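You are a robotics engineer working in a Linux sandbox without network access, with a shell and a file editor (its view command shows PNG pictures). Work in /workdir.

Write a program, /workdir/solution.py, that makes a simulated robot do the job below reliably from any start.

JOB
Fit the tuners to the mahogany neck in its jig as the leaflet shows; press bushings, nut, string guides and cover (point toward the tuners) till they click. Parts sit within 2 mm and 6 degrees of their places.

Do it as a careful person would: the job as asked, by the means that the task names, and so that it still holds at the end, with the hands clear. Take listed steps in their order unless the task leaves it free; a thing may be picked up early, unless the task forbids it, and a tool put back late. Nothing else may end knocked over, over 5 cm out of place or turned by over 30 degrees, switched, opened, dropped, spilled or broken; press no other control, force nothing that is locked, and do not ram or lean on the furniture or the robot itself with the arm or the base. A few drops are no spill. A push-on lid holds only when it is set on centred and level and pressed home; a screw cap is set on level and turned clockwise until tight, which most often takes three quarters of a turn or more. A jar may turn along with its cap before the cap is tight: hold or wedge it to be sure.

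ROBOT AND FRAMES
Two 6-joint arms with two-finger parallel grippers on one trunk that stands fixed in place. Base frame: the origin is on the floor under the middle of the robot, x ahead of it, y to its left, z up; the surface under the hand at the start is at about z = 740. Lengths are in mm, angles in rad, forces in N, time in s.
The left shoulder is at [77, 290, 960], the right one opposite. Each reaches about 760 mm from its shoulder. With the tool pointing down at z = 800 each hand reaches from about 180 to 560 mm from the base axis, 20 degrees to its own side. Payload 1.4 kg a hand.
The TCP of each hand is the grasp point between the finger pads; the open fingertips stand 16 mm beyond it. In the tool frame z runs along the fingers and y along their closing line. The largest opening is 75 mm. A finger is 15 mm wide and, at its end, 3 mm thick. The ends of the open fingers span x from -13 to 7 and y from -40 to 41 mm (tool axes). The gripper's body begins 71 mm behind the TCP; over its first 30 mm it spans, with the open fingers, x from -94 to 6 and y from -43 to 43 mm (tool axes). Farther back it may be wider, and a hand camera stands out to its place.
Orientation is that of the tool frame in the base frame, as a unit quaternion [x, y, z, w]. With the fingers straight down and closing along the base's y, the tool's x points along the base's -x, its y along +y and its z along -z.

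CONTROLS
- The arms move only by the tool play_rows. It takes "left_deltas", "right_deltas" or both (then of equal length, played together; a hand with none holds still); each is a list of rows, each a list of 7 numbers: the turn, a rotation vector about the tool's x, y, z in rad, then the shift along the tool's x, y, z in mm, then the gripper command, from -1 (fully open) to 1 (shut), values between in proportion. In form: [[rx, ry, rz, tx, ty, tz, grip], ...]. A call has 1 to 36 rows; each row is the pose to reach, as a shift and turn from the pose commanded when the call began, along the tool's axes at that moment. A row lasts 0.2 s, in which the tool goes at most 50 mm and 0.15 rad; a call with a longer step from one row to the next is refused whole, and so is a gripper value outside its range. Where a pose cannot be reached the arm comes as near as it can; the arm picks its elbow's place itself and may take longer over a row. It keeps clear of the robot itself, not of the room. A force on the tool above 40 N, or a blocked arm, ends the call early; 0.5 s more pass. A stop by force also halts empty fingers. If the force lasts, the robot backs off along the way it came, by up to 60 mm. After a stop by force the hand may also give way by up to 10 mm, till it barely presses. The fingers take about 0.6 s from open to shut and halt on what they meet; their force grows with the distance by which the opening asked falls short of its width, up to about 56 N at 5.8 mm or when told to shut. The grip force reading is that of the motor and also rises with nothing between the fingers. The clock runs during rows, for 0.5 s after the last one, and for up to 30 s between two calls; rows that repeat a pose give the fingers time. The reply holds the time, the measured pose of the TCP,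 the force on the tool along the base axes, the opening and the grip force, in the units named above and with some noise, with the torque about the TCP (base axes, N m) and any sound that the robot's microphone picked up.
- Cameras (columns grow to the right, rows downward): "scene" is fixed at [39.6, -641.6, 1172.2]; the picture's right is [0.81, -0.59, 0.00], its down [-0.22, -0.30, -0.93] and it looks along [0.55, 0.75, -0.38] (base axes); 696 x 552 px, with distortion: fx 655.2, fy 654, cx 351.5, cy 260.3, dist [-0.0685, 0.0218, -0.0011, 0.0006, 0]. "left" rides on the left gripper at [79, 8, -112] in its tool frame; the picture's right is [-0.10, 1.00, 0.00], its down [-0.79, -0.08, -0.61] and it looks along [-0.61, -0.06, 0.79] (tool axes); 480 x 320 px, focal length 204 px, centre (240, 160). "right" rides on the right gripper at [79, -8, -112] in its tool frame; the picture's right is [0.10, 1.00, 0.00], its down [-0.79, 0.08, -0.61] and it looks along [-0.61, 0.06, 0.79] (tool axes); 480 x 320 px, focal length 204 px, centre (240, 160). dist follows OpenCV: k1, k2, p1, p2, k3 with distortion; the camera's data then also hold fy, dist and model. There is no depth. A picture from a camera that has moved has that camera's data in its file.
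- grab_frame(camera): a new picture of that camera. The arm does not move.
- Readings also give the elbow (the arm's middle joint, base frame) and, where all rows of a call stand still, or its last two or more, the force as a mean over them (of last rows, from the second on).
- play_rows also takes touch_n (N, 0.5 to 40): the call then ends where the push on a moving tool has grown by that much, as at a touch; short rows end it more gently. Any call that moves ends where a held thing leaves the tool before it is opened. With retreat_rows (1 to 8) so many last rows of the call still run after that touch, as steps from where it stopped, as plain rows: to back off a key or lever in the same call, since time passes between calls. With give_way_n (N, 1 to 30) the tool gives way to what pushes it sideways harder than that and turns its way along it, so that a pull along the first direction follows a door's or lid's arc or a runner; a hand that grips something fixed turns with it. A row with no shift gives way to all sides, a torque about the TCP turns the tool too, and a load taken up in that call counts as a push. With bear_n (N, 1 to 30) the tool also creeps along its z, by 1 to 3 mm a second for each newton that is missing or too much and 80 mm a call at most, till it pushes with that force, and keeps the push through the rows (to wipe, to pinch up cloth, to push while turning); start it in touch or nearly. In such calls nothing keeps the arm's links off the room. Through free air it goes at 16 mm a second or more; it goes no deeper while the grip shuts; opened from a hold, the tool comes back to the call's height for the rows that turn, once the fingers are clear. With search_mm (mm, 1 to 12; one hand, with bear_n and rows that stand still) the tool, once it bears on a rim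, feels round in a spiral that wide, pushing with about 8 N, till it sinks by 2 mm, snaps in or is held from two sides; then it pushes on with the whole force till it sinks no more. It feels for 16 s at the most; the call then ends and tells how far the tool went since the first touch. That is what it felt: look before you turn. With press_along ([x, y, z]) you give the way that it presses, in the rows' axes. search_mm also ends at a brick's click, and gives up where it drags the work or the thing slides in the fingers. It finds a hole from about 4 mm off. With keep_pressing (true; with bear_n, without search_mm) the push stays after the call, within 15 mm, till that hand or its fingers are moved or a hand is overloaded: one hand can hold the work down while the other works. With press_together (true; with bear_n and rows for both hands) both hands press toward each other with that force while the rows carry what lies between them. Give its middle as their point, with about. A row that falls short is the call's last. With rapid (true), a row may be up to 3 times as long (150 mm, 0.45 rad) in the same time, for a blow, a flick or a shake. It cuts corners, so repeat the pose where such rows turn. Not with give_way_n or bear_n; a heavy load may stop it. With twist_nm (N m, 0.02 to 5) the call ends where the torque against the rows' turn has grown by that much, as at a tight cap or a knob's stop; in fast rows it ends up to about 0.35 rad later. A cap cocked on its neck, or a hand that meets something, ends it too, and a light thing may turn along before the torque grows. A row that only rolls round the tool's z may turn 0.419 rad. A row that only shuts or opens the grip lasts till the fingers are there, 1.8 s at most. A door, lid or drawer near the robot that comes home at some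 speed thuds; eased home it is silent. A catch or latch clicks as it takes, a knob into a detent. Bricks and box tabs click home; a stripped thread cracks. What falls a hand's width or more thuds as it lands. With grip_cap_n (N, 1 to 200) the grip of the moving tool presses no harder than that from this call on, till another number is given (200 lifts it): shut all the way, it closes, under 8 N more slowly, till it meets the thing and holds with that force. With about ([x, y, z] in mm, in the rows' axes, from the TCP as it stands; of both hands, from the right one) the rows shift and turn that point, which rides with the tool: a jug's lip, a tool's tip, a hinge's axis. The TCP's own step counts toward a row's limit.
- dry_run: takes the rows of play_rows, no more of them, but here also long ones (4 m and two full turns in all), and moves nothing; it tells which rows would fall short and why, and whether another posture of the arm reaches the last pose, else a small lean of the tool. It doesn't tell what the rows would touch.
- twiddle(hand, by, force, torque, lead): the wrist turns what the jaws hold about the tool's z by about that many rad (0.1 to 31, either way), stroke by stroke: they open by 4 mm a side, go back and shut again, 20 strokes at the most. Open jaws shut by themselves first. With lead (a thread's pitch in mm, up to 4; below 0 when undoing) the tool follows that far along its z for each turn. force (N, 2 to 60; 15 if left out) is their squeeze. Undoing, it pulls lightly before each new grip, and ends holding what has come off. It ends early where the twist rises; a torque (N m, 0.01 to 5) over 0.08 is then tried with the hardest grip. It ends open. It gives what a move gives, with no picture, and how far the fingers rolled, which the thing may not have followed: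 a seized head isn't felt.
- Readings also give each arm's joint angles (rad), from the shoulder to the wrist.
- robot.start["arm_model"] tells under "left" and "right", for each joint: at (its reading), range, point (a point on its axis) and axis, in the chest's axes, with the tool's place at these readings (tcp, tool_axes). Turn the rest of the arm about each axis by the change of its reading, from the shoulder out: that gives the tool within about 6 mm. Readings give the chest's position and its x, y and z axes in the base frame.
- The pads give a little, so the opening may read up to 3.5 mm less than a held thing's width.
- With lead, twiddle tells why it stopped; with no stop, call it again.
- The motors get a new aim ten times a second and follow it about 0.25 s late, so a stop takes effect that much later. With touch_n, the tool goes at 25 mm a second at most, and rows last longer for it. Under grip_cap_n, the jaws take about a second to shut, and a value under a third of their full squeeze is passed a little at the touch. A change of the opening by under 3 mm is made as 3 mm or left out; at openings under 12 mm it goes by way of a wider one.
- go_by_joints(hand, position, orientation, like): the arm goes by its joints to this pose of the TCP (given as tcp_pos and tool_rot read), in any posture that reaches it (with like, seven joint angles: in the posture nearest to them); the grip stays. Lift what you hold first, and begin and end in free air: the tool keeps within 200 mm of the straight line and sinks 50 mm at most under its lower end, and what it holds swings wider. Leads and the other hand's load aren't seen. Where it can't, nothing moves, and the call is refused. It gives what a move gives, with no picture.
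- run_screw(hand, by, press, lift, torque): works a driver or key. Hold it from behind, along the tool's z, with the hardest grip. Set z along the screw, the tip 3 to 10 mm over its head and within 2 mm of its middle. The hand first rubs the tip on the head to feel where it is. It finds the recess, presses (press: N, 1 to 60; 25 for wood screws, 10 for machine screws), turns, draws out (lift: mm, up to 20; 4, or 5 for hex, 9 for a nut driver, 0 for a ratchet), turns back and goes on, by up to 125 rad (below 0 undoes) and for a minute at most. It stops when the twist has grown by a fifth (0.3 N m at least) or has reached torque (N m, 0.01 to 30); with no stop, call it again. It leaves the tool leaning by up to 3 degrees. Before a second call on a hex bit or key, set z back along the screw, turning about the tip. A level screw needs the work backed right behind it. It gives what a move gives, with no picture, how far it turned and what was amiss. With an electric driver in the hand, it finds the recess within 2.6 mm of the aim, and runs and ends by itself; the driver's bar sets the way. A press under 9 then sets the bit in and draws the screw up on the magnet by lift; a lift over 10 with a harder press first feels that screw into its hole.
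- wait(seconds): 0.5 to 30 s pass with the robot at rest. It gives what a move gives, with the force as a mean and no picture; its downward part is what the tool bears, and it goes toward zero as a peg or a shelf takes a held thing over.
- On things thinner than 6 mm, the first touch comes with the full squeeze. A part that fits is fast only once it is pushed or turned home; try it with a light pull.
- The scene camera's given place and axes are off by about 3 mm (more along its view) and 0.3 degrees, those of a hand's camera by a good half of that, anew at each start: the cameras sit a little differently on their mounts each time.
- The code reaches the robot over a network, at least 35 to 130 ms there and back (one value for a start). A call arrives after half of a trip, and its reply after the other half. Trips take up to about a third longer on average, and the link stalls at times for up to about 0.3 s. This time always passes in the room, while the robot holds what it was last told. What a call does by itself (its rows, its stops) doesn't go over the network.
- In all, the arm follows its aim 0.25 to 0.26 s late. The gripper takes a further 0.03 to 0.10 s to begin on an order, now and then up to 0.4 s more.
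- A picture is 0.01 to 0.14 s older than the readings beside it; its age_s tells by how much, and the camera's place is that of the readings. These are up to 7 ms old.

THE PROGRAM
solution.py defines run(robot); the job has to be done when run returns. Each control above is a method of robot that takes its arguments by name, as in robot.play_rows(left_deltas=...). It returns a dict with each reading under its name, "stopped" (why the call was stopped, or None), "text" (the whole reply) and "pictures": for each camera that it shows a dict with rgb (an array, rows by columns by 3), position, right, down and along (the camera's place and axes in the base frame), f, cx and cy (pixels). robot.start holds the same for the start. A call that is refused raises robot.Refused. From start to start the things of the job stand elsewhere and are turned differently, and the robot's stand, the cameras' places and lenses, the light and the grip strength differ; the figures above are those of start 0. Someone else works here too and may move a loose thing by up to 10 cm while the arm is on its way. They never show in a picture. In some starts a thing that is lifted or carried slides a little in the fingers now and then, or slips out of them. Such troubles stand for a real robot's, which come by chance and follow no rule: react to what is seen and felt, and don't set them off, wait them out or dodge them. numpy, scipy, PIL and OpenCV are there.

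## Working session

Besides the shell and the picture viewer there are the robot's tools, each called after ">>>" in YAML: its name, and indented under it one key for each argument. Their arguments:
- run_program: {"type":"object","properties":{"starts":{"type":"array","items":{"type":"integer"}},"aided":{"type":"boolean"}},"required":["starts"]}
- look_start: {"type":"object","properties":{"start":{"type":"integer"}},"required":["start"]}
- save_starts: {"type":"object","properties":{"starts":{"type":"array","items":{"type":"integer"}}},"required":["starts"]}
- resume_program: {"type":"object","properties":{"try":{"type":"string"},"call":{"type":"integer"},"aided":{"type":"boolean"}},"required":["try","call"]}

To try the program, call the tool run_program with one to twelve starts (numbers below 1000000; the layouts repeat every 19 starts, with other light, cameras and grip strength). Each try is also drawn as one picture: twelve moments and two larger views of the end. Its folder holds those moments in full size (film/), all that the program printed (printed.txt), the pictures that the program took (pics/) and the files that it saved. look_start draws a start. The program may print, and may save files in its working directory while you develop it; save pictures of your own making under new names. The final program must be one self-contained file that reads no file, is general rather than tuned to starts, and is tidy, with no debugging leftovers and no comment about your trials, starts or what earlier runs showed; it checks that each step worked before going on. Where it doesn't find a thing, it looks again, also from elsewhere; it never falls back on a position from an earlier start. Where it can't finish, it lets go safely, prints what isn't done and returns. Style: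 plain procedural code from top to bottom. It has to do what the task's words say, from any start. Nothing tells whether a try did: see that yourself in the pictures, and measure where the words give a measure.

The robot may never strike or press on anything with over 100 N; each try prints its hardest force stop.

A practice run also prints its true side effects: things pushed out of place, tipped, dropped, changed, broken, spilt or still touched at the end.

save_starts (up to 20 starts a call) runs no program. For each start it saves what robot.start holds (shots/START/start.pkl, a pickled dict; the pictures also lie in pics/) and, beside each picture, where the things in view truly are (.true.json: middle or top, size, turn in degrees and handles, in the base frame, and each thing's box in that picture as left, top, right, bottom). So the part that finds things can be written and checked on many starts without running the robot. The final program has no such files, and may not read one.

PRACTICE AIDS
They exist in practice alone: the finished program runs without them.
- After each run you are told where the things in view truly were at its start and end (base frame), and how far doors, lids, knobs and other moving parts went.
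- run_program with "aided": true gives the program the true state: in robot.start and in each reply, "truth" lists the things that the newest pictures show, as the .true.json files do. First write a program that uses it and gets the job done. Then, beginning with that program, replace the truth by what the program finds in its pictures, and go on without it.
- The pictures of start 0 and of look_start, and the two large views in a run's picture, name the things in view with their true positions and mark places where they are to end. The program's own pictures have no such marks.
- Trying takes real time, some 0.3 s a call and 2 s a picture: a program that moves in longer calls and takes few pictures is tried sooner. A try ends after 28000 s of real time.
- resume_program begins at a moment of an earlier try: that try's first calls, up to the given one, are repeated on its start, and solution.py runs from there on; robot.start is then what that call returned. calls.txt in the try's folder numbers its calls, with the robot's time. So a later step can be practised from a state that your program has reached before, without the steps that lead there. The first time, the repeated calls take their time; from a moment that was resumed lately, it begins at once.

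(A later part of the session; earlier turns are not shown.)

```bash
cd /workdir && cat src/e_motion.py src/g_plan.py
```

```text
# ---------------------------------------------------------------- moving the arms

STIFFNESS = np.array([80, 80, 80, 10, 10, 10]) * 1e3  # of the joints, in N mm a rad
PARKED = {"left": pose(pointing_down(0.6), (250, 500, 930)), "right": pose(pointing_down(-0.6), (250, -520, 930))}


def other(hand):
    return HANDS[hand == "left"]


def reach_cost(hand, tools):
    """How awkward these tool poses are for the arm; infinite where it can't take them."""
    angles = joint_angles(hand, shifted(tools, S.origin))
    offsets = S.state[ARM_STATE[hand]][:6]
    room = np.minimum(angles - offsets - LOWER, UPPER - angles + offsets).min(-1)
    cost = 5 * np.maximum(1.55 - angles[..., 2], 0) ** 2 + 12 * np.maximum(0.3 - room, 0) ** 2
    return np.where((room > 0.06) & (angles[..., 2] > 0.62), cost, np.inf)


def with_lag(hand, reading, angles, lag):
    """The command that lies ahead of a reading by these joint angles, and by those that bear the load."""
    axes, points, frame = joint_axes(hand, angles)
    strain = np.cross(axes, reading[:3, 3] - points)[:, 2] * S.arm[hand].load / STIFFNESS
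    return joint_axes(hand, angles + lag + strain)[2] @ inverse(frame) @ reading


def rows_for(hand, start, commands):
    steps = inverse(start) @ np.array(commands)
    turns = turn_of(steps)
    for before, vector in zip(turns, turns[1:]):
        if length(vector - before) > np.pi:
            vector -= 2 * np.pi * unit(vector)
    return np.c_[turns, steps[:, :3, 3], np.full(len(steps), S.arm[hand].grip)].tolist()


def play(hand, rows, **options):
    """Plays rows, counts the clicks that are heard, and notices when a part leaves the fingers."""
    reply = S.robot.play_rows(**{hand + "_deltas": rows}, **options)
    take_readings(reply)
    S.clicks += any(sound in line for line in reply["text"].splitlines() if "heard" in line for sound in ("snap", "click"))
    if reply["stopped"]:
        S.arm[hand].lag, S.arm[hand].windup = np.zeros(6), np.zeros(6)
    for each in HANDS:
        check_grip(each)
    return reply


def check_grip(hand):
    arm = S.arm[hand]
    if arm.held and not max(arm.held.width - 4.5, 2.5) < arm.width < arm.held.width + 2.5:
        note("lost", width=arm.width, at=tool_pose(hand)[:3, 3])
        kind, arm.held, S.missed_at = arm.held.kind, None, tool_pose(hand)[:3, 3]
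        raise Setback(f"the {kind} isn't in the fingers as it should be")


def friction_band(angles):
    """How far each joint trails its command while it turns; the shoulder's friction grows with its load."""
    spread = UPPER_ARM * np.sin(angles[1]) + FOREARM * np.sin(angles[1] + angles[2] - ELBOW_BEND)
    return np.array([0.004, 0.004 + 2.4e-5 * spread, 0.0085, 0.0065, 0.006, 0.005])


def follow(hand, readings, **options):
    """Leads the arm through these readings, allowing for the friction in its joints.

    arm.lag tells where each joint's command stands in the band within which the joint sticks,
    and arm.windup how far it has gone beyond that while the tool was held up.
    """
    arm = S.arm[hand]
    path = joint_angles(hand, np.array([arm.reading, *readings]))
    path = np.where(np.isnan(path), arm.angles, path)
    start, commands = with_lag(hand, arm.reading, path[0], arm.lag + arm.windup), []
    for reading, before, angles in zip(readings, path, path[1:]):
        pull = np.clip(abs(angles - before) / 0.001 - 0.3, 0, 1)
        arm.lag = arm.lag + pull * (np.sign(angles - before) * friction_band(angles) - arm.lag)
        commands.append(with_lag(hand, reading, angles, arm.lag))
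    arm.windup = np.zeros(6)
    return play(hand, rows_for(hand, start, commands), **options)


def jacobian(hand, point):
    """The twist about a point of the tool that each joint makes."""
    arm = S.arm[hand]
    axes, points, _ = joint_axes(hand, arm.angles)
    lever = (arm.reading @ np.r_[point, 1])[:3] - points
    return np.c_[axes, np.cross(axes, lever)].T


def nudge(hand, tool, point=12 * Z, stiffness=70.0, pace=3.0, **options):
    """A small move that brings a point of the tool to its place, at the cost of a slight turn.

    Turning a joint backward is unsure, so joints that would have to are left out where others can do the job.
    """
    arm, now = S.arm[hand], tool_pose(hand)
    miss = twist_between(now @ pose(position=point), tool @ pose(position=point))
    weights = np.r_[np.broadcast_to(stiffness, 3), 1, 1, 1]
    slopes, band = jacobian(hand, point) * weights[:, None], friction_band(arm.angles)
    best = (np.inf, None)
    for used in np.ndindex((2,) * 6):
        active = slopes * used
        step = np.linalg.solve(active.T @ active + 400 * np.eye(6), active.T @ (weights * miss))
        doubt = (0.14 * abs(np.sign(step) * band - arm.lag) + 0.0003) * used
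        cost = np.sum((weights * miss - active @ step) ** 2) + np.sum((slopes * doubt) ** 2) + 400 * step @ step
        best = min(best, (cost, step), key=lambda option: option[0])
    step, start, angles = best[1], arm.reading, arm.angles
    edge = np.where(step != 0, np.sign(step) * band, arm.lag)
    lag = arm.lag + 0.8 * (edge - arm.lag)
    count, unwound = int(length(miss[3:]) / pace) + 1, arm.windup * (miss[5] > 0.5)
    commands = [with_lag(hand, start, angles, lag + step * (k + 1) / count) for k in range(count)]
    reply = play(hand, rows_for(hand, with_lag(hand, start, angles, arm.lag + unwound), commands), **options)
    moved = arm.angles - angles
    note("nudge", ask=(step * 1e3).round().astype(int).tolist(), cmd=((lag + step - arm.lag - unwound) * 1e3).round().astype(int).tolist(), got=(moved * 1e3).round().astype(int).tolist())
    if not reply["stopped"]:
        ahead = lag + step - moved
        arm.lag = np.where((moved * step > 0) & (abs(moved) > 0.0015), edge, np.clip(ahead, -band, band))
        held_up = slopes[5] @ (moved - step) > min(1.0, -0.6 * miss[5]) and miss[5] < -0.5
        arm.windup = (arm.windup - unwound + ahead - arm.lag) * held_up
    return reply


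def press(hand, point, forces):
    """Pushes straight down through a point of the tool, harder each time, until something clicks.

    Each joint is wound up by just the torque that it has to bear, so that the soft wrist doesn't fold.
    """
    arm = S.arm[hand]
    start, angles, strain = arm.reading, arm.angles, -jacobian(hand, point)[5] / STIFFNESS
    command, clicks = with_lag(hand, start, angles, arm.lag + arm.windup), S.clicks
    for force in forces:
        target = with_lag(hand, start, angles, arm.lag + force * strain)
        reply = play(hand, rows_for(hand, command, straight(command, target, 6) + [target] * 2))
        command = target
        note("press", force=force, read=arm.force, moved=twist_between(start @ pose(position=point), arm.reading @ pose(position=point)))
        if S.clicks > clicks or reply["stopped"]:
            break
    if not reply["stopped"]:
        play(hand, rows_for(hand, command, straight(command, start, 10)))
    arm.lag, arm.windup = np.zeros(6), np.zeros(6)


def bear(hand, load):
    """Winds the joints up to carry this weight."""
    arm = S.arm[hand]
    before = with_lag(hand, arm.reading, arm.angles, arm.lag)
    arm.load = load
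    play(hand, rows_for(hand, before, straight(before, with_lag(hand, arm.reading, arm.angles, arm.lag), 3)))


def straight(start, end, pace):
    twist = twist_between(start, end)
    count = int(max(length(twist[3:]) / pace, length(twist[:3]) / min(0.1, pace / 100))) + 1
    return [twisted(start, twist * k / count) for k in range(1, count + 1)]


def glide(hand, tool, pace=20.0, **options):
    """Moves the tool straight to a pose, at so many mm a row."""
    readings = straight(S.arm[hand].reading, reading_for(hand, tool), pace)
    for first in range(0, len(readings), 36):
        reply = follow(hand, readings[first:first + 36], **options)
        if reply["stopped"]:
            break
    return reply


def miss_of(hand, tool, point=12 * Z):
    """How far a point of the tool is from where it would be in this pose."""
    return (tool @ np.r_[point, 1] - tool_pose(hand) @ np.r_[point, 1])[:3]


def settle(hand, tool, across=0.8, along=1.0, tries=3, point=12 * Z, **options):
    """Nudges the tool until its point is so near its place, sideways and in height."""
    for _ in range(tries):
        miss = miss_of(hand, tool, point)
        if length(miss[:2]) < across and abs(miss[2]) < along:
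            return True
        stopped = nudge(hand, tool, point, **options)["stopped"]
        note("settle", miss=miss_of(hand, tool, point), across=across, q3=S.arm[hand].angles[2])
        if stopped:
            break
    miss = miss_of(hand, tool, point)
    return length(miss[:2]) < across and abs(miss[2]) < along


def clear_height():
    """The height at which the tool, with what it holds, passes over all that is on the bench."""
    kinds = [arm.held.kind for arm in S.arm.values() if arm.held]
    return 895.0 if "neck" in kinds else 838.0 if kinds and not kinds[0].endswith("tuner") else 850.0


def rise(hand):
    """Lifts the tool, drawing it toward the shoulder where the arm is too short."""
    tool = tool_pose(hand)
    if tool[2, 3] < clear_height() - 8:
        glide(hand, above(hand, tool, clear_height()))


def above(hand, tool, height):
    """The nearest pose at this height over a tool pose that the arm can take."""
    inward = unit((np.array([60, 300 * SIDE[hand], 0]) - S.origin - tool[:3, 3]) * [1, 1, 0])
    lifted = shifted(tool, Z * max(height - tool[2, 3], 0))
    options = np.array([twisted(lifted, np.r_[np.cross(Z, inward) * lean, inward * back])
                        for back in (0, 10, 25, 50) for lean in (0, 0.1, 0.2, 0.35)])
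    return options[np.argmin(np.minimum(reach_cost(hand, options), 50) + 0.3 * np.arange(len(options)))]


def sweep(hand, tool, pace=30.0):
    """Swings the arm through free air by its joints, never lower than on a straight line."""
    arm, goal = S.arm[hand], reading_for(hand, tool)
    start, end = arm.angles, joint_angles(hand, goal)
    if np.isnan(end).any():
        raise Setback(f"a place is out of the {hand} arm's reach")
    shares = np.linspace(0, 1, 41)
    path = np.array([joint_axes(hand, start + share * (end - start))[2] for share in shares])
    misfit = twist_between(path[0], arm.reading), twist_between(path[-1], goal)
    path = np.array([twisted(step, (1 - share) * misfit[0] + share * misfit[1]) for step, share in zip(path, shares)])
    path[:, 2, 3] = np.maximum(path[:, 2, 3], np.linspace(path[0, 2, 3], path[-1, 2, 3], 41))
    effort = np.maximum(length(np.diff(path[:, :3, 3], axis=0)) / pace, length(turn_of(inverse(path[:-1]) @ path[1:])) / (pace / 260))
    effort = np.r_[0, np.cumsum(effort + 1e-9)]
    count = int(effort[-1]) + 1
    places = np.interp(np.arange(1, count + 1) * effort[-1] / count, effort, np.arange(41))
    readings = [twisted(path[k], (place - k) * twist_between(path[k], path[k + 1]))
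                for place, k in zip(places, np.minimum(places.astype(int), 39))]
    for first in range(0, count, 24):
        if follow(hand, readings[first:first + 24])["stopped"]:
            raise Setback(f"the {hand} arm was stopped on its way")


def park(hand):
    if length(S.arm[hand].reading[:3, 3] - PARKED[hand][:3, 3]) > 60 and not S.arm[hand].held:
        rise(hand)
        sweep(hand, shifted(PARKED[hand], -S.origin))


def travel(hand, tool, pace=30.0):
    """Takes the tool up, across and down to a pose, with the other arm out of the way."""
    park(other(hand))
    S.active = hand
    rise(hand)
    sweep(hand, above(hand, tool, clear_height()), pace)
    for _ in range(2):
        if length(miss_of(hand, tool)) > 5 and glide(hand, tool, pace * 2 / 3)["stopped"]:
            raise Setback(f"the {hand} hand was stopped")
    if length(miss_of(hand, tool)) > 10:
        raise Setback(f"the {hand} hand didn't get to its place")


def can_reach(hand, tools):
    """Asks the robot whether the arm gets through these poses without meeting the robot's body."""
    arm, readings = S.arm[hand], [reading_for(hand, tool) for tool in tools]
    end = joint_angles(hand, readings[0])
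    if np.isnan(end).any():
        return False
    park(other(hand))
    way = np.array([joint_axes(hand, angles)[2] for angles in np.linspace(arm.angles, end, 6)[1:-1]])
    way[:, 2, 3] = np.maximum(way[:, 2, 3], np.linspace(arm.reading[2, 3], readings[0][2, 3], 6)[1:-1])
    reply = S.robot.dry_run(**{hand + "_deltas": rows_for(hand, arm.reading, [*way, *readings])})
    return "fall short" not in reply["text"]


def set_fingers(hand, width, **options):
    """Opens or shuts the fingers to a width; 0 shuts them with force."""
    S.arm[hand].grip = float(np.clip(1 - width / 37.5, -1, 1))
    return play(hand, [[0, 0, 0, 0, 0, 0, S.arm[hand].grip]] * 2, **options)


def viewpoint(hand, target, distance, yaw=None, steepness=18 * DEG):
    """A tool pose from which the camera sees the target from this far, well ahead of the fingers."""
    outward = target + S.origin - [60, 300 * SIDE[hand], 0]
    wanted = np.arctan2(outward[1], outward[0]) if yaw is None else yaw
    options, costs = [], []
    for swing in np.arange(-90, 91, 15) * DEG:
        for pitch in np.arange(-20, 41, 10) * DEG:
            rotation = pointing_down(wanted + swing, pitch)
            sight = rotation @ [-np.sin(steepness), 0, np.cos(steepness)]
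            options.append(pose(rotation, target - distance * sight - rotation @ S.arm[hand].mount[:3, 3]))
            costs.append(abs(swing) + 2 * abs(pitch))
    options = np.array(options)
    options[:, 2, 3] = np.maximum(options[:, 2, 3], 825)
    nearness = np.maximum(170 - (options @ S.arm[hand].mount)[:, 0, 3] - S.origin[0], 0) / 20
    costs = costs + reach_cost(hand, options) + nearness
    return options[np.argmin(costs)], np.min(costs)


# ---------------------------------------------------------------- choosing grips

def gripper_points():
    """Points on the lower part of a finger (y from its inner face), on its upper part, and on the body."""
    def finger(levels, spacing):
        rows = []
        for z in levels:
            low, high, thick = (np.interp(-z, -FINGER_SECTIONS[:, 0], FINGER_SECTIONS[:, k]) for k in (1, 2, 3))
            across = np.linspace(low, high, int((high - low) / spacing) + 2)
            rows += [(x, y, z) for x in across for y in ((0, thick) if x in (low, high) or z == 16 else (thick,))]
        return np.array(rows)

    body = [(x, y, z) for x in (-94, 20) for y in (-43, -21, 0, 21, 43) for z in (-71, -101, -190)]
    body += [(79 + x, y, -112 + z) for x, z in ((15, 13), (-13, 15), (18, -18)) for y in (-24, -8, 8, 24)]
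    return finger((16, 13, 10, 6, 2, -2, -6), 4), finger((-11, -18, -25, -33, -42, -51, -60), 14), np.array(body)


LOWER_FINGER, UPPER_FINGER, BODY_POINTS = gripper_points()
OPENING = 7.0  # by this much the fingers stand wider than a part as they come and go


def grip_choices(model, holds):
    """Tool poses in a part's frame. A hold is (its centre, the tool's yaws, its width, depths in the pads)."""
    tools, widths, costs = [], [], []
    for centre, yaws, width, depths in holds:
        spots = np.array([(x, 0, 16 - depth) for x in (-2.5, 0.5, 3.3) for depth in depths])
        inside = np.minimum(16 - spots[:, 2], np.minimum(6 - spots[:, 0], 0.8 * (spots[:, 0] + 5) + 0.6 * (16 - spots[:, 2])))
        for yaw in np.radians(yaws):
            for pitch in np.arange(-180, 180, 6) * DEG:
                rotation = pointing_down(yaw, pitch)
                frames = pose(rotation, centre - spots @ rotation.T)
                x, y, z = np.moveaxis(apply(inverse(frames), model.skin[:, :3]), -1, 0)
                fouled = (abs(y) > width / 2 + 0.3) & (abs(y) < width / 2 + 11 + 0.2 * (16 - z)) & (z < 19) & (x < 9) & (x > -8 - 0.8 * (16 - z))
                clear = ~fouled.any(1)
                tools += list(frames[clear])
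                widths += [width] * clear.sum()
                costs += list(0.25 * np.maximum(4.2 - inside[clear], 0) ** 2 + 0.02 * abs(spots[clear, 0] - 0.5))
    return Record(tools=np.array(tools), widths=np.array(widths), costs=np.array(costs))


def part_grips():
    post = [((0, 0, 27), range(0, 360, 15), 5.8, (7,))]
    holds = {"far tuner": post, "near tuner": post,
             "bushing": [((0, 0, 6.9), range(0, 360, 15), 14.1, (2.2, 3, 3.8, 5))],
             "guide": [((0, 0, 14.1), range(0, 360, 15), 11.3, (2.2, 3, 3.8, 5, 7)), ((0, 0, 8), range(0, 360, 15), 7.0, (1.4,))],
             "nut": [((0, 0, z), (90, 270), 43.0, (1.2, 1.8, 2.6, 3.6, 5)) for z in (3, 4.8, 6.6)] + [((0, 0, 8), (0, 180), 4.9, (1.4, 2.2, 3))],
             "cover": [((0, -3, 7.5), (0, 180), 36.1, (1, 2.2, 3, 3.8)), ((0, 5, 7.5), (90, 270), 20.8, (1, 2.2, 3, 3.8)),
                       ((0, 0, 2.2), (0, 180), 21.3, (2.2, 3))]}
    return {kind: grip_choices(S.shapes[kind], holds[kind]) for kind in holds}


def map_obstacles(ignored=None):
    """Heights of the bench and of all parts but one, widened a little and a lot."""
    map_ground()
    heights = S.ground.copy()
    for part in S.parts:
        if part is not ignored:
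            points = apply(part.frame, S.shapes[part.kind].skin[:, :3])
            cells = np.clip((points[:, :2] - MAP_CORNER + 0.5).astype(int), 0, np.subtract(MAP_SIZE, 1))
            np.maximum.at(heights, tuple(cells.T), points[:, 2])
    x, y = np.arange(MAP_SIZE[0]) + MAP_CORNER[0], np.arange(MAP_SIZE[1]) + MAP_CORNER[1]
    leaflet = TABLE + np.outer(np.clip(2.4 * (x - 205), 0, 300), y > -105)
    heights = np.maximum(heights, leaflet).astype(np.float32)
    S.obstacles = [cv2.dilate(heights, cv2.getStructuringElement(cv2.MORPH_ELLIPSE, (size, size))) for size in (3, 7, 13)]


def clash_cost(tools, openings, obstacles=None):
    """How close the gripper comes to things in these poses; infinite where it would touch them."""
    def gap(points, heights):
        world = apply(tools.astype(np.float32), points.astype(np.float32))
        return (world[..., 2] - ground_at(world, heights)).min(-1)

    def both(finger):
        points = finger + np.reshape(openings, (-1, 1, 1)) * Y / 2
        return np.concatenate([points, points * [1, -1, 1]], 1)

    tight, wide, wider = obstacles or S.obstacles
    tips, near = gap(both(LOWER_FINGER), tight), gap(both(LOWER_FINGER), wide)
    rest = np.minimum(gap(both(UPPER_FINGER), wider), gap(BODY_POINTS, wider) - 3)
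    cost = 0.5 * np.maximum(1.8 - tips, 0) ** 2 + np.clip(0.5 - near, 0, 2) + 0.04 * np.maximum(8 - rest, 0) ** 2
    return np.where((tips > 0.3) & (rest > 1.5), cost, np.inf)


def tilt_cost(tools):
    """A penalty for tool poses that lean; infinite where they lean too far."""
    lean, roll = np.arccos(np.clip(-tools[:, 2, 2], -1, 1)), abs(tools[:, 2, 1])
    return np.where((lean < 61 * DEG) & (roll < 0.72), 2.2 * lean**2 + 3 * roll**2, np.inf)


def pose_cost(hand, tools, openings):
    """How poorly these tool poses suit the arm and the room round them."""
    costs, openings = tilt_cost(tools), np.broadcast_to(openings, len(tools))
    chosen = np.nonzero(costs < np.inf)[0]
    down = tools[chosen]
    costs[chosen] += reach_cost(hand, down) + 0.3 * np.minimum(reach_cost(hand, shifted(down, 30 * Z)), 10) + body_cost(down)
    chosen = np.nonzero(costs < np.inf)[0]
    costs[chosen] += clash_cost(tools[chosen], openings[chosen])
    return costs


def handiest(tools, openings, costs, count):
    """Those of these tool poses that do best over a bare table, no two of them turned alike."""
    costs = costs + tilt_cost(tools)
    chosen = np.nonzero(costs < np.inf)[0]
    costs[chosen] += clash_cost(tools[chosen], openings[chosen], [np.broadcast_to(TABLE, MAP_SIZE)] * 3)
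    ranked = np.argsort(costs)[:np.sum(costs < np.inf)]
    first = np.unique(np.round(tools[ranked, :3, :3].reshape(-1, 9) * 12) + 0.0, axis=0, return_index=True)[1]
    return ranked[np.sort(first)[:count]]


def body_cost(tools):
    """A penalty for poses that bring the gripper near the robot's trunk, a wide box in front of the shoulders."""
    points = apply(shifted(tools, S.origin), np.array([[-44.0, 0, -77], [92, 0, -109], [-19, 0, -10]]))
    points[..., 1] = abs(points[..., 1])
    room = (length(np.maximum(points - [146, 418, 828], 0)) - [92, 37, 66]).min(-1)
    return np.where(room > -14, (np.maximum(20 - room, 0) / 12) ** 2, np.inf)


def upright_spin(frame):
    """The same pose of a round part, spun so that its y axis is level."""
    level = np.cross(Z, frame[:3, 2])
    level = unit(level) if length(level) > 1e-4 else Y
    return pose(np.c_[np.cross(level, frame[:3, 2]), level, frame[:3, 2]], frame[:3, 3])


def spun(frame, angles):
    return frame @ pose(turn(np.outer(angles, Z)))


def equal_goals(kind, goal):
    """The poses that are as good as the goal, by the part's symmetry."""
    count = S.shapes[kind].spins or 24
    return spun(goal, np.arange(count) * 2 * np.pi / count)


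def unspun(tools):
    """The same grips on a round part, spun so that the fingers close along its y axis."""
    return pose(turn(np.outer(np.arctan2(tools[:, 0, 1], tools[:, 1, 1]), Z))) @ tools


def finishing_costs(hand, kind, goal):
    """For each grip, the least cost of bringing the part to the goal with it."""
    grips = S.grips[kind]
    tools = grips.tools if S.shapes[kind].spins else unspun(grips.tools)
    _, first, back = np.unique(np.round(tools.reshape(-1, 16), 2) + 0.0, axis=0, return_index=True, return_inverse=True)
    return np.min([pose_cost(hand, frame @ tools[first], grips.widths[first] + OPENING) for frame in equal_goals(kind, goal)], 0)[back]


def pick_costs(hand, part):
    grips = S.grips[part.kind]
    tools = part.frame @ grips.tools
    costs = pose_cost(hand, tools, grips.widths + OPENING) + grips.costs
    for tried_hand, tried in getattr(part, "failed", []):
        costs += (tried_hand == hand) * 4 * np.exp(-(length(tools[:, :3, :3] - tried[:3, :3]).sum(1) / 0.9) ** 2)
    return costs


def free_spots(kind, hands, near, count=4):
    """Level, empty places on the bench that suit both of these hands."""
    radius = int(S.shapes[kind].radius if kind.endswith("tuner") else S.shapes[kind].radius + 10)
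    disc = cv2.getStructuringElement(cv2.MORPH_ELLIPSE, (2 * radius + 1,) * 2)
    grid = np.array([(x, y, 0.0) for x in range(int(TABLE_FRONT) + radius + 15, 140, 8) for y in range(-300, 420, 8)])
    grid[:, 2] = ground_at(grid)
    even = ground_at(grid, cv2.dilate(S.obstacles[0], disc) - cv2.erode(S.ground, disc)) < 0.5
    spots = grid[even & (grid[:, 2] < 755) & (grid[:, 0] + S.origin[0] > 240)]
    crowding = np.maximum(ground_at(spots, cv2.dilate(S.obstacles[0], np.ones((91, 91)))) - spots[:, 2] - 10, 0)
    costs = crowding / 20 + length(spots[:, :2] - near[:2]) / 250 + 0.7 * (spots[:, 2] > TABLE + 1)
    for hand in hands:
        outward = np.arctan2(*(spots + S.origin - [60, 300 * SIDE[hand], 0])[:, 1::-1].T)
        options = [pose(turn(np.outer(outward, Z)) @ pointing_down(0, pitch), spots + 25 * Z) for pitch in (0, 0.3, 0.6)]
        costs = costs + np.min([reach_cost(hand, tools) + body_cost(tools) + 1.2 * k for k, tools in enumerate(options)], 0)
    chosen = []
    while len(chosen) < count and costs.min(initial=np.inf) < np.inf:
        chosen.append(spots[costs.argmin()])
        costs[length(spots - chosen[-1]) < 55] = np.inf
    return chosen


def rested(kind, rotations, spot):
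    """Poses of a part with these orientations that just touch level ground at a spot."""
    model = S.shapes[kind]
    positions = spot - rotations @ np.array(model.weight, float)
    positions[:, 2] = spot[2] - (rotations[:, 2] @ model.hull.T).min(1)
    return pose(rotations, positions)


def releases(kind, rest, slack, tools, openings, grip_costs):
    """Ways to let a part go within so many degrees of a resting attitude, as (tool poses, which grips, costs)."""
    which = np.arange(len(tools))
    if not S.shapes[kind].spins:
        tools, which = np.vstack([unspun(tools), pose(turn(np.pi * Z)) @ unspun(tools)]), np.tile(which, 2)
    shares = np.repeat(np.linspace(-1, 1, 9), len(tools))
    tools, which = np.tile(tools, (9, 1, 1)), np.tile(which, 9)
    rotations = turn(tools[:, :3, 1] @ rest.T * shares[:, None] * slack * DEG) @ rest
    placed, costs = rested(kind, rotations, TABLE * Z) @ tools, grip_costs[which] + 2.5 * shares**2
    chosen = handiest(placed, openings[which], costs, 40)
    return placed[chosen], which[chosen], costs[chosen]


def onward_costs(kind, rest, places, finishing):
    """For a part at rest in each of these places, the least cost of taking it to its goal in one go."""
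    grips, costs = S.grips[kind], np.full(len(places), 14 + 3 * np.arccos(rest[2, 2]))
    tools, openings = rested(kind, rest[None], TABLE * Z) @ grips.tools, grips.widths + OPENING
    for hand in HANDS:
        extra = finishing[hand] + grips.costs
        for k in handiest(tools, openings, extra, 40):
            costs = np.minimum(costs, extra[k] + pose_cost(hand, places @ tools[k], openings[k]))
    return costs


def staging(hand, kind, tools, openings, grip_costs, goal, finishing):
    """The best way to set a part down for a fresh grip, as (which of these grips, the tool's pose, the cost)."""
    best = (None, None, np.inf)
    finisher = min(HANDS, key=lambda each: finishing[each].min())
    spots = np.reshape(free_spots(kind, {hand, finisher}, goal[:3, 3]), (-1, 1, 3))
    places = pose(turn(np.outer(np.arange(24) * 15 * DEG, Z)), spots - TABLE * Z).reshape(-1, 4, 4)
    for up, slack in S.shapes[kind].rests if len(places) else []:
        rest = with_up(np.array(up, float))
        options = releases(kind, rest, slack, tools, openings, grip_costs)
        later = onward_costs(kind, rest, places, finishing) if len(options[0]) else None
        for placed, which, cost in zip(*options):
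            costs = cost + later + pose_cost(hand, places @ placed, openings[which])
            if costs.min() < best[2]:
                best = (which, places[costs.argmin()] @ placed, costs.min())
    return best


def plan_move(part, goal):
    """Chooses the hand and the grip that bring a part to its goal, or else a step nearer to it."""
    grips, plans = S.grips[part.kind], []
    costs = {hand: pick_costs(hand, part) for hand in HANDS}
    finishing = {hand: finishing_costs(hand, part.kind, goal) for hand in HANDS}
    for hand in HANDS:
        total = costs[hand] + finishing[hand]
        plans.append((total.min(), hand, total.argmin(), True))
    for hand in HANDS if min(plans)[0] > 4 else []:
        chosen = np.nonzero(costs[hand] < min(costs[hand].min() + 8, min(plans)[0] - 3))[0]
        if len(chosen):
            which, _, cost = staging(hand, part.kind, grips.tools[chosen], grips.widths[chosen] + OPENING, costs[hand][chosen], goal, finishing)
            if cost < np.inf:
                plans.append((cost + 2, hand, chosen[which], False))
    cost, hand, index, direct = min(plans)
    if cost == np.inf:
        raise Setback(f"there is no way to grip the {part.kind}")
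    return Record(hand=hand, grip=grips.tools[index], width=grips.widths[index], direct=direct, cost=cost)
```

```bash
cd /workdir && cat src/h_handle.py src/i_job.py src/j_neck.py src/k_fit.py src/z_run.py; cat mk.py t.py
```

```text
# ---------------------------------------------------------------- looking closely

def landmarks_in(cameras):
    """Roughly how many landmarks each of these cameras would have near by in its picture."""
    frames = np.array([S.body[name] for name in BODY_STATE])[S.marks[::6, 16].astype(int)]
    local = apply(inverse(cameras), apply(frames, S.marks[::6, None, :3])[:, 0])
    x, y, depth = np.moveaxis(local, -1, 0)
    return np.sum((abs(x) < 1.1 * depth) & (y > -0.75 * depth) & (y < 0.2 * depth) & (depth < 300), 1)


def close_views(spot, radius, count=2, hands=HANDS):
    """Looks at a spot from near by, each time from another side."""
    choices = np.array([(yaw, pitch, distance) for yaw in np.arange(0, 360, 20) * DEG
                        for pitch in np.array([-10, 8, 22, 34]) * DEG for distance in (115, 135, 160, 190, 230) if distance > 3.5 * radius])
    rotations = np.array([pointing_down(yaw, pitch) for yaw, pitch, _ in choices])
    sights = rotations @ [-np.sin(0.24), 0, np.cos(0.24)]
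    line = spot - sights[:, None] * np.arange(12, 90, 3.0)[:, None]
    blocked = np.any(ground_at(line) > line[..., 2] - 3, 1)
    tools, costs = {}, {}
    for hand in hands:
        tools[hand] = pose(rotations, spot - sights * choices[:, 2:] - rotations @ S.arm[hand].mount[:3, 3])
        costs[hand] = (0.4 * reach_cost(hand, tools[hand]) + body_cost(tools[hand]) + choices[:, 2] / 50 + 4 * blocked
                       + 2 * abs(choices[:, 1] - 0.4) + clash_cost(shifted(tools[hand], -14 * Z), S.arm[hand].width)
                       + 3 * np.exp(-landmarks_in(tools[hand] @ S.arm[hand].mount) / 10))
    views = []
    for _ in range(count + 3):
        hand = min(hands, key=lambda each: costs[each].min() - 1.0 * (each == S.active))
        k = costs[hand].argmin()
        if len(views) == count or costs[hand][k] == np.inf:
            break
        for each in hands:
            costs[each] += 3 * np.exp(-(length(sights - sights[k]) / 0.55) ** 2)
        costs[hand][k] = np.inf
        if can_reach(hand, [tools[hand][k]]):
            travel(hand, tools[hand][k])
            views.append(look(hand))
    if not views:
        raise Setback("no camera gets near")
    return views


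def inspect(part):
    """Looks at a loose part afresh; it is struck off the list if it is gone."""
    map_obstacles()
    spot = middle_of(part)
    views = close_views(apply(part.frame, S.shapes[part.kind].hull).mean(0), S.shapes[part.kind].radius)
    S.parts.remove(part)
    kinds = [kind for kind, model in S.shapes.items() if model.colour == S.shapes[part.kind].colour]
    reach = S.shapes[part.kind].radius + 8
    area = [(spot[k] - reach, spot[k] + reach) for k in (0, 1)]
    found = sorted(find_parts(views, area, kinds, S.parts), key=lambda each: length(middle_of(each) - spot))
    S.parts += found
    note("inspect", views=views, part=part, found=found)
    if not found or found[0].kind != part.kind:
        S.missed_at = None if found else spot
        raise Setback(f"the {part.kind} isn't where it was")
    if not S.shapes[part.kind].spins:
        found[0].frame = upright_spin(found[0].frame)
    return found[0]


def information(rotation, spreads):
    """The information matrix of a pose whose turns and shifts along these axes have such spreads."""
    axes = np.kron(np.eye(2), rotation)
    return axes @ np.diag(1 / np.square(spreads)) @ axes.T


def refit(kind, views, frame, axes, spreads, steps=np.zeros((0, 6))):
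    """Fits a part near an expected pose, starting from that pose and from these twists of it."""
    model = S.shapes[kind]
    prior, hub = information(axes, spreads), apply(frame, np.array([model.weight], float))[0]
    twists = np.vstack([np.zeros(6), steps]) @ np.kron(np.eye(2), axes).T
    frames = refine(model, views, np.array([twisted(frame, twist, hub) for twist in twists]), prior, False, (2.0, 1.4, 1.0, 0.8))
    score, colour, edges = appraise(model, views, frames)
    k = np.argmax(score - 0.012 * abs(score.max()) * np.sqrt(np.sum(twists @ prior * twists, 1)))
    return Record(kind=kind, frame=frames[k], score=score[k], colour=colour[k], edges=edges[k])


def star(*sizes):
    """Twists of these sizes along each of the six axes, either way."""
    steps = np.vstack([np.diag(size) for size in sizes])
    return np.vstack([steps, -steps])[np.tile(steps.any(1), 2)]


def see_held(view):
    """Checks how the part sits in the fingers; a clear sign is needed that it has slid."""
    arm = S.arm[view.hand]
    held, tool = arm.held, view.camera @ arm.tool_in_camera
    spin = 0.03 if held.kind.endswith("tuner") else 0.006
    still = refit(held.kind, [view], tool @ held.expected, tool[:3, :3], [spin, 0.012, spin, 0.3, 0.15, 0.2])
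    slid = refit(held.kind, [view], tool @ held.expected, tool[:3, :3], [spin, 0.08, spin, 0.8, 0.15, 0.8],
                 star([0, 0.2, 0, 1.8, 0, 1.8], [0, 0.4, 0, 3.6, 0, 3.6]))
    note("held", view=view, part=still, change=twist_between(held.expected, inverse(tool) @ still.frame), gain=slid.edges - still.edges,
         slid=twist_between(held.expected, inverse(tool) @ slid.frame))
    if slid.edges > still.edges + 0.12 and slid.score > still.score:
        held.expected = held.frame = inverse(tool) @ slid.frame
    else:
        held.frame = twisted(held.frame, twist_between(held.frame, inverse(tool) @ still.frame) / 2)


# ---------------------------------------------------------------- picking up and setting down

def approach_of(tool):
    """The way up that keeps a part between the open fingers."""
    return unit(Z - tool[:3, 1] * tool[2, 1])


def squeezed(kind, frame, grip):
    """A part's pose in the tool frame once the pads have lined it up as the grip intends."""
    closing = grip[:3, 1]
    wanted = frame[:3, :3].T @ Y
    closing = unit(wanted * [1, 1, 0]) if kind not in ("nut", "cover") else closing
    centre = apply(frame, grip[None, :3, 3] + 12 * grip[:3, 2])[0]
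    frame = twisted(frame, np.r_[np.cross(frame[:3, :3] @ closing, Y), 0, 0, 0], centre)
    return shifted(frame, Y * (inverse(grip)[1, 3] - frame[1, 3]))


def check_grip(hand):
    """Notices when the part has left the fingers."""
    arm = S.arm[hand]
    if not arm.held.width - 4.5 < arm.width < arm.held.width + 2.5 or arm.width < 2.5:
        note("lost", width=arm.width)
        kind, arm.held, S.missed_at = arm.held.kind, None, tool_pose(hand)[:3, 3]
        raise Setback(f"the {kind} isn't in the fingers as it should be")


def feasible_move(part, goal):
    """The best move for a part among those that the robot says it can make."""
    map_obstacles(part)
    for _ in range(6):
        move = plan_move(part, goal)
        tool = part.frame @ move.grip
        part.failed = getattr(part, "failed", []) + [(move.hand, tool)]
        if can_reach(move.hand, [shifted(tool, 25 * approach_of(tool)), tool]):
            return move
    raise Setback(f"no arm gets at the {part.kind}")


def pick(part, move):
    hand, arm = move.hand, S.arm[move.hand]
    tool = part.frame @ move.grip
    way, height = approach_of(tool), 28 if part.kind.endswith("tuner") else 17
    arm.grip = 1 - (move.width + OPENING) / 37.5
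    travel(hand, shifted(tool, (height + 4) * way))
    settle(hand, shifted(tool, height * way), 2.5, 3, 2, pace=6)
    view = look(hand)
    seen = refit(part.kind, [view], part.frame, np.eye(3), [0.01, 0.01, 0.02, 1, 1, 0.1], star([0, 0, 0, 2, 2, 0]))
    note("before", view=view, part=seen, change=twist_between(part.frame, seen.frame))
    if seen.colour < 0.1 or seen.edges < 0.15:
        S.parts.remove(part)
        S.missed_at = middle_of(part)
        raise Setback(f"the {part.kind} isn't where it was")
    tool = seen.frame @ move.grip
    settle(hand, shifted(tool, (height - 7) * way), 1.5, 3, 3, pace=5)
    settle(hand, shifted(tool, 4 * way), 1.5, 2, 2, pace=5)
    settle(hand, tool, 1.2, 0.7, 4)
    set_fingers(hand, 0)
    reached = tool_pose(hand)
    note("shut", miss=twist_between(tool, reached), width=arm.width)
    frame = squeezed(part.kind, inverse(reached) @ seen.frame, move.grip)
    arm.held = Record(kind=part.kind, frame=frame, expected=frame, width=move.width, source=part)
    S.parts.remove(part)
    check_grip(hand)
    glide(hand, shifted(reached, 25 * way), 8)
    check_grip(hand)


def hold_over(hand, goals, height):
    """Brings the held part over the handiest of these goals, and gives that goal."""
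    held = S.arm[hand].held
    map_obstacles()
    tools = goals @ inverse(held.frame)
    costs = pose_cost(hand, shifted(tools, 1.5 * Z), held.width + OPENING)
    for k in np.argsort(costs)[:4]:
        if costs[k] < np.inf and can_reach(hand, [shifted(tools[k], height * Z), tools[k]]):
            travel(hand, shifted(tools[k], (height + 6) * Z))
            settle(hand, shifted(tools[k], height * Z), 2, 2, 2, pace=6)
            check_grip(hand)
            view = look(hand)
            note("held", view=view, part=Record(kind=held.kind, frame=tool_pose(hand) @ held.frame))
            return goals[k]
    raise Setback(f"the {held.kind} can't be brought to its place in this grip")


def bring(hand, frame, across, along, tries):
    """Nudges the held part to a pose, minding its foot most; gives how far the foot is then off."""
    held = S.arm[hand].held
    tool, foot = frame @ inverse(held.frame), held.frame[:3, 3]
    settle(hand, tool, across, along, tries, foot)
    return -miss_of(hand, tool, foot)


def lower_into(hand, goal, depth, play_room, taps=8):
    """Lowers the held part into a recess; as long as it lands on the rim, it is lifted and tried again."""
    for _ in range(taps):
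        before = bring(hand, shifted(goal, (depth + 2) * Z), play_room, 1.2, 4)
        off = bring(hand, shifted(goal, -0.5 * Z), 0, 0, 1)
        note("tap", before=before, off=off)
        check_grip(hand)
        if off[2] < depth - 2:
            return
    raise Setback(f"the {S.arm[hand].held.kind} won't go into its place")


def let_go(hand):
    """Opens the fingers a little and lifts them clear."""
    arm = S.arm[hand]
    tool = tool_pose(hand)
    part = Record(kind=arm.held.kind, frame=tool @ arm.held.frame, fitted=False)
    set_fingers(hand, max(arm.held.width + OPENING, 13))
    arm.held = None
    S.parts.append(part)
    glide(hand, shifted(tool, 30 * approach_of(tool)), 6)
    return part


def set_aside(hand, goal):
    """Sets the held part down where it can be gripped afresh."""
    held = S.arm[hand].held
    map_obstacles()
    _, frame, cost = staging(hand, held.kind, inverse(held.frame)[None], np.array([held.width + OPENING]), np.zeros(1), goal)
    if cost == np.inf:
        raise Setback(f"there is nowhere to set the {held.kind} down")
    hold_over(hand, frame[None], 12)
    bring(hand, shifted(frame, 4 * Z), 2, 1.5, 2)
    bring(hand, shifted(frame, -0.5 * Z), 2, 0.8, 2)
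    let_go(hand)


def fetch(kind, goal):
    """Gets a loose part of this kind into a hand, in a grip that serves to bring it to the goal."""
    for _ in range(5):
        loose = [part for part in S.parts if part.kind == kind and not part.fitted]
        if not loose:
            raise Setback(f"no loose {kind} is in sight")
        part = inspect(min(loose, key=lambda part: length(middle_of(part) - goal[:3, 3]) + 300 * len(getattr(part, "failed", []))
                           - 1000 * (part is S.parts[-1])))
        move = feasible_move(part, goal)
        note("plan", move=move)
        pick(part, move)
        if move.direct:
            return move.hand
        set_aside(move.hand, goal)
    raise Setback(f"the {kind} won't come to hand")


# ---------------------------------------------------------------- the tuners

POCKET_FLOOR, POCKET_DEPTH = 759.3, 5.7


def tuner_goal(x, y):
    return S.body["jig"] @ pose(turn(Z * np.pi * (x < 0)), (x, y, POCKET_FLOOR))


def seat_tuner(x, y):
    kind, goal = "far tuner" if x > 0 else "near tuner", tuner_goal(x, y)
    hand = fetch(kind, goal)
    hold_over(hand, goal[None], POCKET_DEPTH + 7)
    lower_into(hand, goal, POCKET_DEPTH, 0.7)
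    bring(hand, goal, 1.5, 0.7, 2)
    part = let_go(hand)
    view = look(hand)
    seen = refit(kind, [view], goal, np.eye(3), [0.01, 0.01, 0.05, 1, 1, 0.2], star([0, 0, 0, 2, 2, 0]))
    note("after", view=view, part=seen, off=twist_between(goal, seen.frame))
    part.frame, part.fitted = seen.frame, True


# ---------------------------------------------------------------- the neck

NECK_WEIGHT, NECK_BALANCE, NECK_LEVEL, POST_TOP = 4.0, 255.0, 769.5, 795.7


def neck_grip(start, goal):
    """The left tool's pose on the neck; it leans toward the robot as far as the reach demands."""
    choices = np.array([(yaw, pitch, lean) for yaw in (-90, 90) for pitch in range(-20, 31, 5) for lean in range(0, 37, 3)]) * DEG
    grips = np.array([pose(turn(-Y * lean) @ pointing_down(yaw, pitch), (0, NECK_BALANCE, 16 + 7 * lean)) for yaw, pitch, lean in choices])
    costs = 8 * choices[:, 2] ** 2 + 3 * (choices[:, 1] - 0.1) ** 2
    for frame, weight in ((start, 0.3), (shifted(start, 45 * Z), 0.3), (goal, 1), (shifted(goal, 45 * Z), 0.3)):
        costs += weight * (reach_cost("left", frame @ grips) + body_cost(frame @ grips))
    if costs.min() == np.inf:
        raise Setback("the neck is out of reach")
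    note("neckgrip", choice=choices[costs.argmin()] / DEG, cost=costs.min())
    return grips[costs.argmin()]


def see_carried_neck(hand, spread):
    """Measures how the neck hangs in the left hand."""
    held = S.arm["left"].held
    expect_body("neck", tool_pose("left") @ held.frame, spread)
    S.body["neck"] = tool_pose("left") @ held.frame
    view = look(hand)
    note("carried", view=view, change=twist_between(tool_pose("left") @ held.frame, S.body["neck"]), neck=dg(S.body["neck"]), f=S.arm["left"].force)
    held.frame = inverse(tool_pose("left")) @ S.body["neck"]


def steer_neck(frame, across, along, tries):
    """Nudges the carried neck until its head and its heel are where this pose has them."""
    held = S.arm["left"].held
    for _ in range(tries):
        neck = tool_pose("left") @ held.frame
        head, heel = (apply(frame, np.outer([0, NECK_END], Y)) - apply(neck, np.outer([0, NECK_END], Y)))
        note("steer", head=head, heel=heel, roll=twist_between(neck, frame)[1] / DEG)
        if length(head[:2]) < across and abs(head[2]) < along and abs(heel[0]) < 2 * across and abs(heel[2]) < 2 * along:
            return True
        nudge("left", frame @ inverse(held.frame), (held.frame @ [0, 60, 0, 1])[:3], [170, 60, 200])
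        check_grip("left")
    return False


def mount_neck():
    arm, goal = S.arm["left"], S.body["jig"] @ pose(position=NECK_LEVEL * Z)
    grip = neck_grip(S.body["neck"], goal)
    tool = S.body["neck"] @ grip
    arm.grip = 1 - 70 / 37.5
    travel("left", shifted(tool, -45 * tool[:3, 2]))
    note("pic", view=look("left"))
    tool = S.body["neck"] @ grip
    glide("left", shifted(tool, -12 * tool[:3, 2]), 8)
    settle("left", tool, 2, 2, 4, np.zeros(3), pace=5)
    set_fingers("left", 0)
    note("shut", miss=twist_between(tool, tool_pose("left")), width=arm.width)
    arm.held = Record(kind="neck", frame=inverse(tool_pose("left")) @ S.body["neck"], width=48)
    see_carried_neck("left", [0.01, 0.08, 0.02, 2, 1, 2])
    bear("left", NECK_WEIGHT)
    see_carried_neck("left", [0.02, 0.08, 0.02, 2, 1, 2])
    glide("left", shifted(tool_pose("left"), 30 * Z), 6)
    see_carried_neck("left", [0.02, 0.05, 0.02, 2, 1, 2])
    start = tool_pose("left") @ arm.held.frame
    glide("left", pose(goal[:3, :3], np.r_[start[:2, 3] - [20, 0], POST_TOP + 20]) @ inverse(arm.held.frame), 8)
    glide("left", shifted(goal, (POST_TOP + 18 - NECK_LEVEL) * Z) @ inverse(arm.held.frame), 10)
    see_carried_neck("left", [0.01, 0.01, 0.01, 1, 1, 1])
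    travel("right", viewpoint("right", goal[:3, 3] + [0, -15, 50], 195, steepness=12 * DEG)[0], 890)
    see_carried_neck("right", [0.01, 0.01, 0.01, 2, 2, 2])
    for height, across in ((POST_TOP + 5, 1.0), (POST_TOP + 3, 0.7), (POST_TOP - 6, 1.5), (NECK_LEVEL + 8, 1.5), (NECK_LEVEL + 1.5, 0.7)):
        steer_neck(shifted(goal, (height - NECK_LEVEL) * Z), across, 1.5, 6)
        see_carried_neck("right", [0.004, 0.01, 0.004, 1, 1, 1])
    bear("left", 0.0)
    see_carried_neck("right", [0.004, 0.01, 0.004, 1, 1, 1])
    set_fingers("left", 64)
    arm.held = None
    tool = tool_pose("left")
    glide("left", shifted(tool, -45 * tool[:3, 2]), 8)
    expect_body("neck", S.body["neck"], [0.004, 0.02, 0.004, 1, 1, 1])
    for hand in HANDS:
        note("placed", view=look(hand), neck=dg(S.body["neck"]))


# ---------------------------------------------------------------- the push fits

def neck_is_mounted():
    """Drops the landmarks that the neck now hides, and takes the tuners to stand in its holes."""
    points = S.marks[:, :3]
    hidden_now = (S.marks[:, 16] == list(BODY_STATE).index("jig")) & (points[:, 2] > 760)
    S.marks = S.marks[~hidden_now]
    for part in S.parts:
        if part.fitted:
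            x, y = min(POSTS, key=lambda post: length(part.frame[:2, 3] - post))
            part.frame[:2, 3] = apply(S.body["neck"], np.array([[x, y, 0.0]]))[0, :2]


def on_neck(x, y, z):
    return S.body["neck"] @ pose(position=(x, y, z))


# For each push fit: how far above home the part first meets its place, where it is let go, how near it
# has to be aimed, the height of the face to press on, and the fingers' opening for that.
FITS = {"bushing": Record(entry=18.2, release=4.5, aim=0.6, face=9.0, opening=9.0),
        "nut": Record(entry=6.0, release=2.0, aim=0.6, face=9.6, opening=0.0),
        "cover": Record(entry=6.1, release=3.0, aim=0.6, face=8.95, opening=0.0),
        "guide": Record(entry=6.4, release=2.0, aim=0.6, face=15.8, opening=0.0)}


def pressing_poses(top):
    """Tool poses with the fingertips' lowest edge on a point, and where that edge is in the tool."""
    choices = np.array([(yaw, pitch) for yaw in range(0, 360, 10) for pitch in range(0, 41, 5)]) * DEG
    rotations = np.array([pointing_down(yaw, pitch) for yaw, pitch in choices])
    edges = np.outer(np.interp(choices[:, 1], [0, 10 * DEG], [0, -4.8]), X) + 16 * Z
    return pose(rotations, top - np.einsum("nij,nj->ni", rotations, edges)), edges


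def press_home(part, goal):
    fit = FITS[part.kind]
    map_obstacles(part)
    tools, edges = pressing_poses(goal[:3, 3] + (fit.face + 1.3) * Z)
    costs = {hand: pose_cost(hand, tools, fit.opening) - 0.5 * (hand == S.active) for hand in HANDS}
    hand = min(HANDS, key=lambda each: costs[each].min())
    k = costs[hand].argmin()
    note("pressplan", hand=hand, cost=costs[hand][k], yaw=k // 9 * 10, pitch=k % 9 * 5)
    tool, edge = tools[k], edges[k]
    S.arm[hand].grip = 1 - 25 / 37.5
    travel(hand, shifted(tool, 24 * Z), 825)
    settle(hand, shifted(tool, 14 * Z), 2, 2, 2, edge, pace=5)
    view = look(hand)
    seen = refit(part.kind, [view], shifted(goal, 1.3 * Z), np.eye(3), [0.08, 0.08, 0.02, 0.5, 0.5, 2], star([0, 0, 0, 0, 0, 2]))
    note("standing", view=view, part=seen, off=twist_between(goal, seen.frame))
    set_fingers(hand, fit.opening)
    settle(hand, shifted(tool, 10 * Z), 1.0, 1.5, 4, edge)
    settle(hand, shifted(tool, 3 * Z), 1.0, 1.5, 3, edge)
    settle(hand, shifted(tool, 0.3 * Z), 1.5, 1.0, 2, edge)
    note("touch", view=look(hand), part=seen)
    press(hand, edge, (5, 10, 15, 20, 24, 28))
    glide(hand, shifted(tool, 20 * Z), 6)
    set_fingers(hand, 25)
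    view = look(hand)
    seen = refit(part.kind, [view], goal, np.eye(3), [0.08, 0.08, 0.02, 0.5, 0.5, 2], star([0, 0, 0, 0, 0, 2]))
    note("pressed", view=view, part=seen, off=twist_between(goal, seen.frame), clicks=S.clicks)
    part.frame, part.fitted = seen.frame, True


def fit_part(kind, place):
    fit = FITS[kind]
    hand = fetch(kind, shifted(on_neck(*place), fit.release * Z))
    checkpoint()
    goal = hold_over(hand, equal_goals(kind, shifted(on_neck(*place), fit.release * Z)), fit.entry - fit.release + 7)
    goal = pose(goal[:3, :3], on_neck(*place)[:3, 3])
    lower_into(hand, shifted(goal, max(fit.entry - 6, fit.release) * Z), min(6, fit.entry - fit.release), fit.aim)
    bring(hand, shifted(goal, fit.release * Z), 3, 1, 2)
    part = let_go(hand)
    checkpoint()
    press_home(part, goal)


# ---------------------------------------------------------------- the job

def free_hands():
    """Leaves both hands empty, open and up, setting down what they still hold."""
    for hand, arm in S.arm.items():
        if arm.held:
            rise(hand)
            set_aside(hand, np.eye(4))
        if arm.grip > 0.6:
            set_fingers(hand, 22)
        rise(hand)


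def accomplish(task, kind, step, *details):
    """Takes a step of the job, and takes it afresh after each setback."""
    for _ in range(7):
        try:
            free_hands()
            take_stock(kind)
            return step(*details)
        except (Setback, S.robot.Refused) as trouble:
            print(f"{task}: {trouble}")
            note("setback", trouble=trouble)
    raise Setback(f"{task} didn't work out")
# mk.py CHECKPOINT|- 'body' : writes an experiment as solution.py
import sys,textwrap
ck=sys.argv[1];body=sys.stdin.read()
open('/workdir/solution.py','w').write('''import os;os.environ['OMP_NUM_THREADS']='1';os.environ['OPENBLAS_NUM_THREADS']='1'
import sys;sys.path.insert(0,'/workdir')
from lib import *
from rec import Tape
def run(robot):
    robot=Tape(robot);t0=time.time()
    try:
        %s
%s
    except Setback as e: print('SETBACK',e)
    finally: savelog();print(robot.n,'%%.0fs'%%(time.time()-t0))
'''%("begin(robot)" if ck=='-' else "restore(robot,'/workdir/runs/%s.pkl')"%ck,textwrap.indent(body,' '*8)))
from show import *
class R: start={};Refused=Exception
for ck in sys.argv[1:]:
  restore(R(),'runs/%s.pkl'%ck);del S.robot.n;print(ck,S.origin)
  S.parts=[p for p in S.parts if p.frame[0,3]>-210]
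  S.body['neck']=pose(position=770.3*Z)
  G={'bushing':(21,40,12.6),'guide':(19,70.2,9.6),'nut':(0,103.3,22),'cover':(0,74,10.9)}
  for p in S.parts:
    if p.fitted or p.kind not in G: continue
    if not S.shapes[p.kind].spins: p.frame=upright_spin(p.frame)
    t0=time.time();map_obstacles(p);goal=S.body['neck']@pose(position=G[p.kind])
    try:
        m=plan_move(p,goal);T=p.frame@m.grip;o=''
        if not m.direct:
            fin={h:finishing_costs(h,p.kind,goal) for h in HANDS};w,tool,c=staging(m.hand,p.kind,m.grip[None],np.array([m.width+OPENING]),np.zeros(1),goal,fin)
            o='stage at %s tilt %.0f tool %.0f'%(tool[:3,3].round(),tilt(Record(frame=tool@inverse(m.grip))),np.degrees(np.arctan2(-tool[2,0],-tool[2,2])))
        print(p.kind,p.frame[:3,3].round(),'t%.0f'%tilt(p),m.hand,m.width,m.direct,'%.1f'%m.cost,'pitch %.0f'%np.degrees(np.arctan2(-T[2,0],-T[2,2])),o,'%.1fs'%(time.time()-t0))
    except Setback as e: print(p.kind,p.frame[:3,3].round(),'t%.0f'%tilt(p),e)
```

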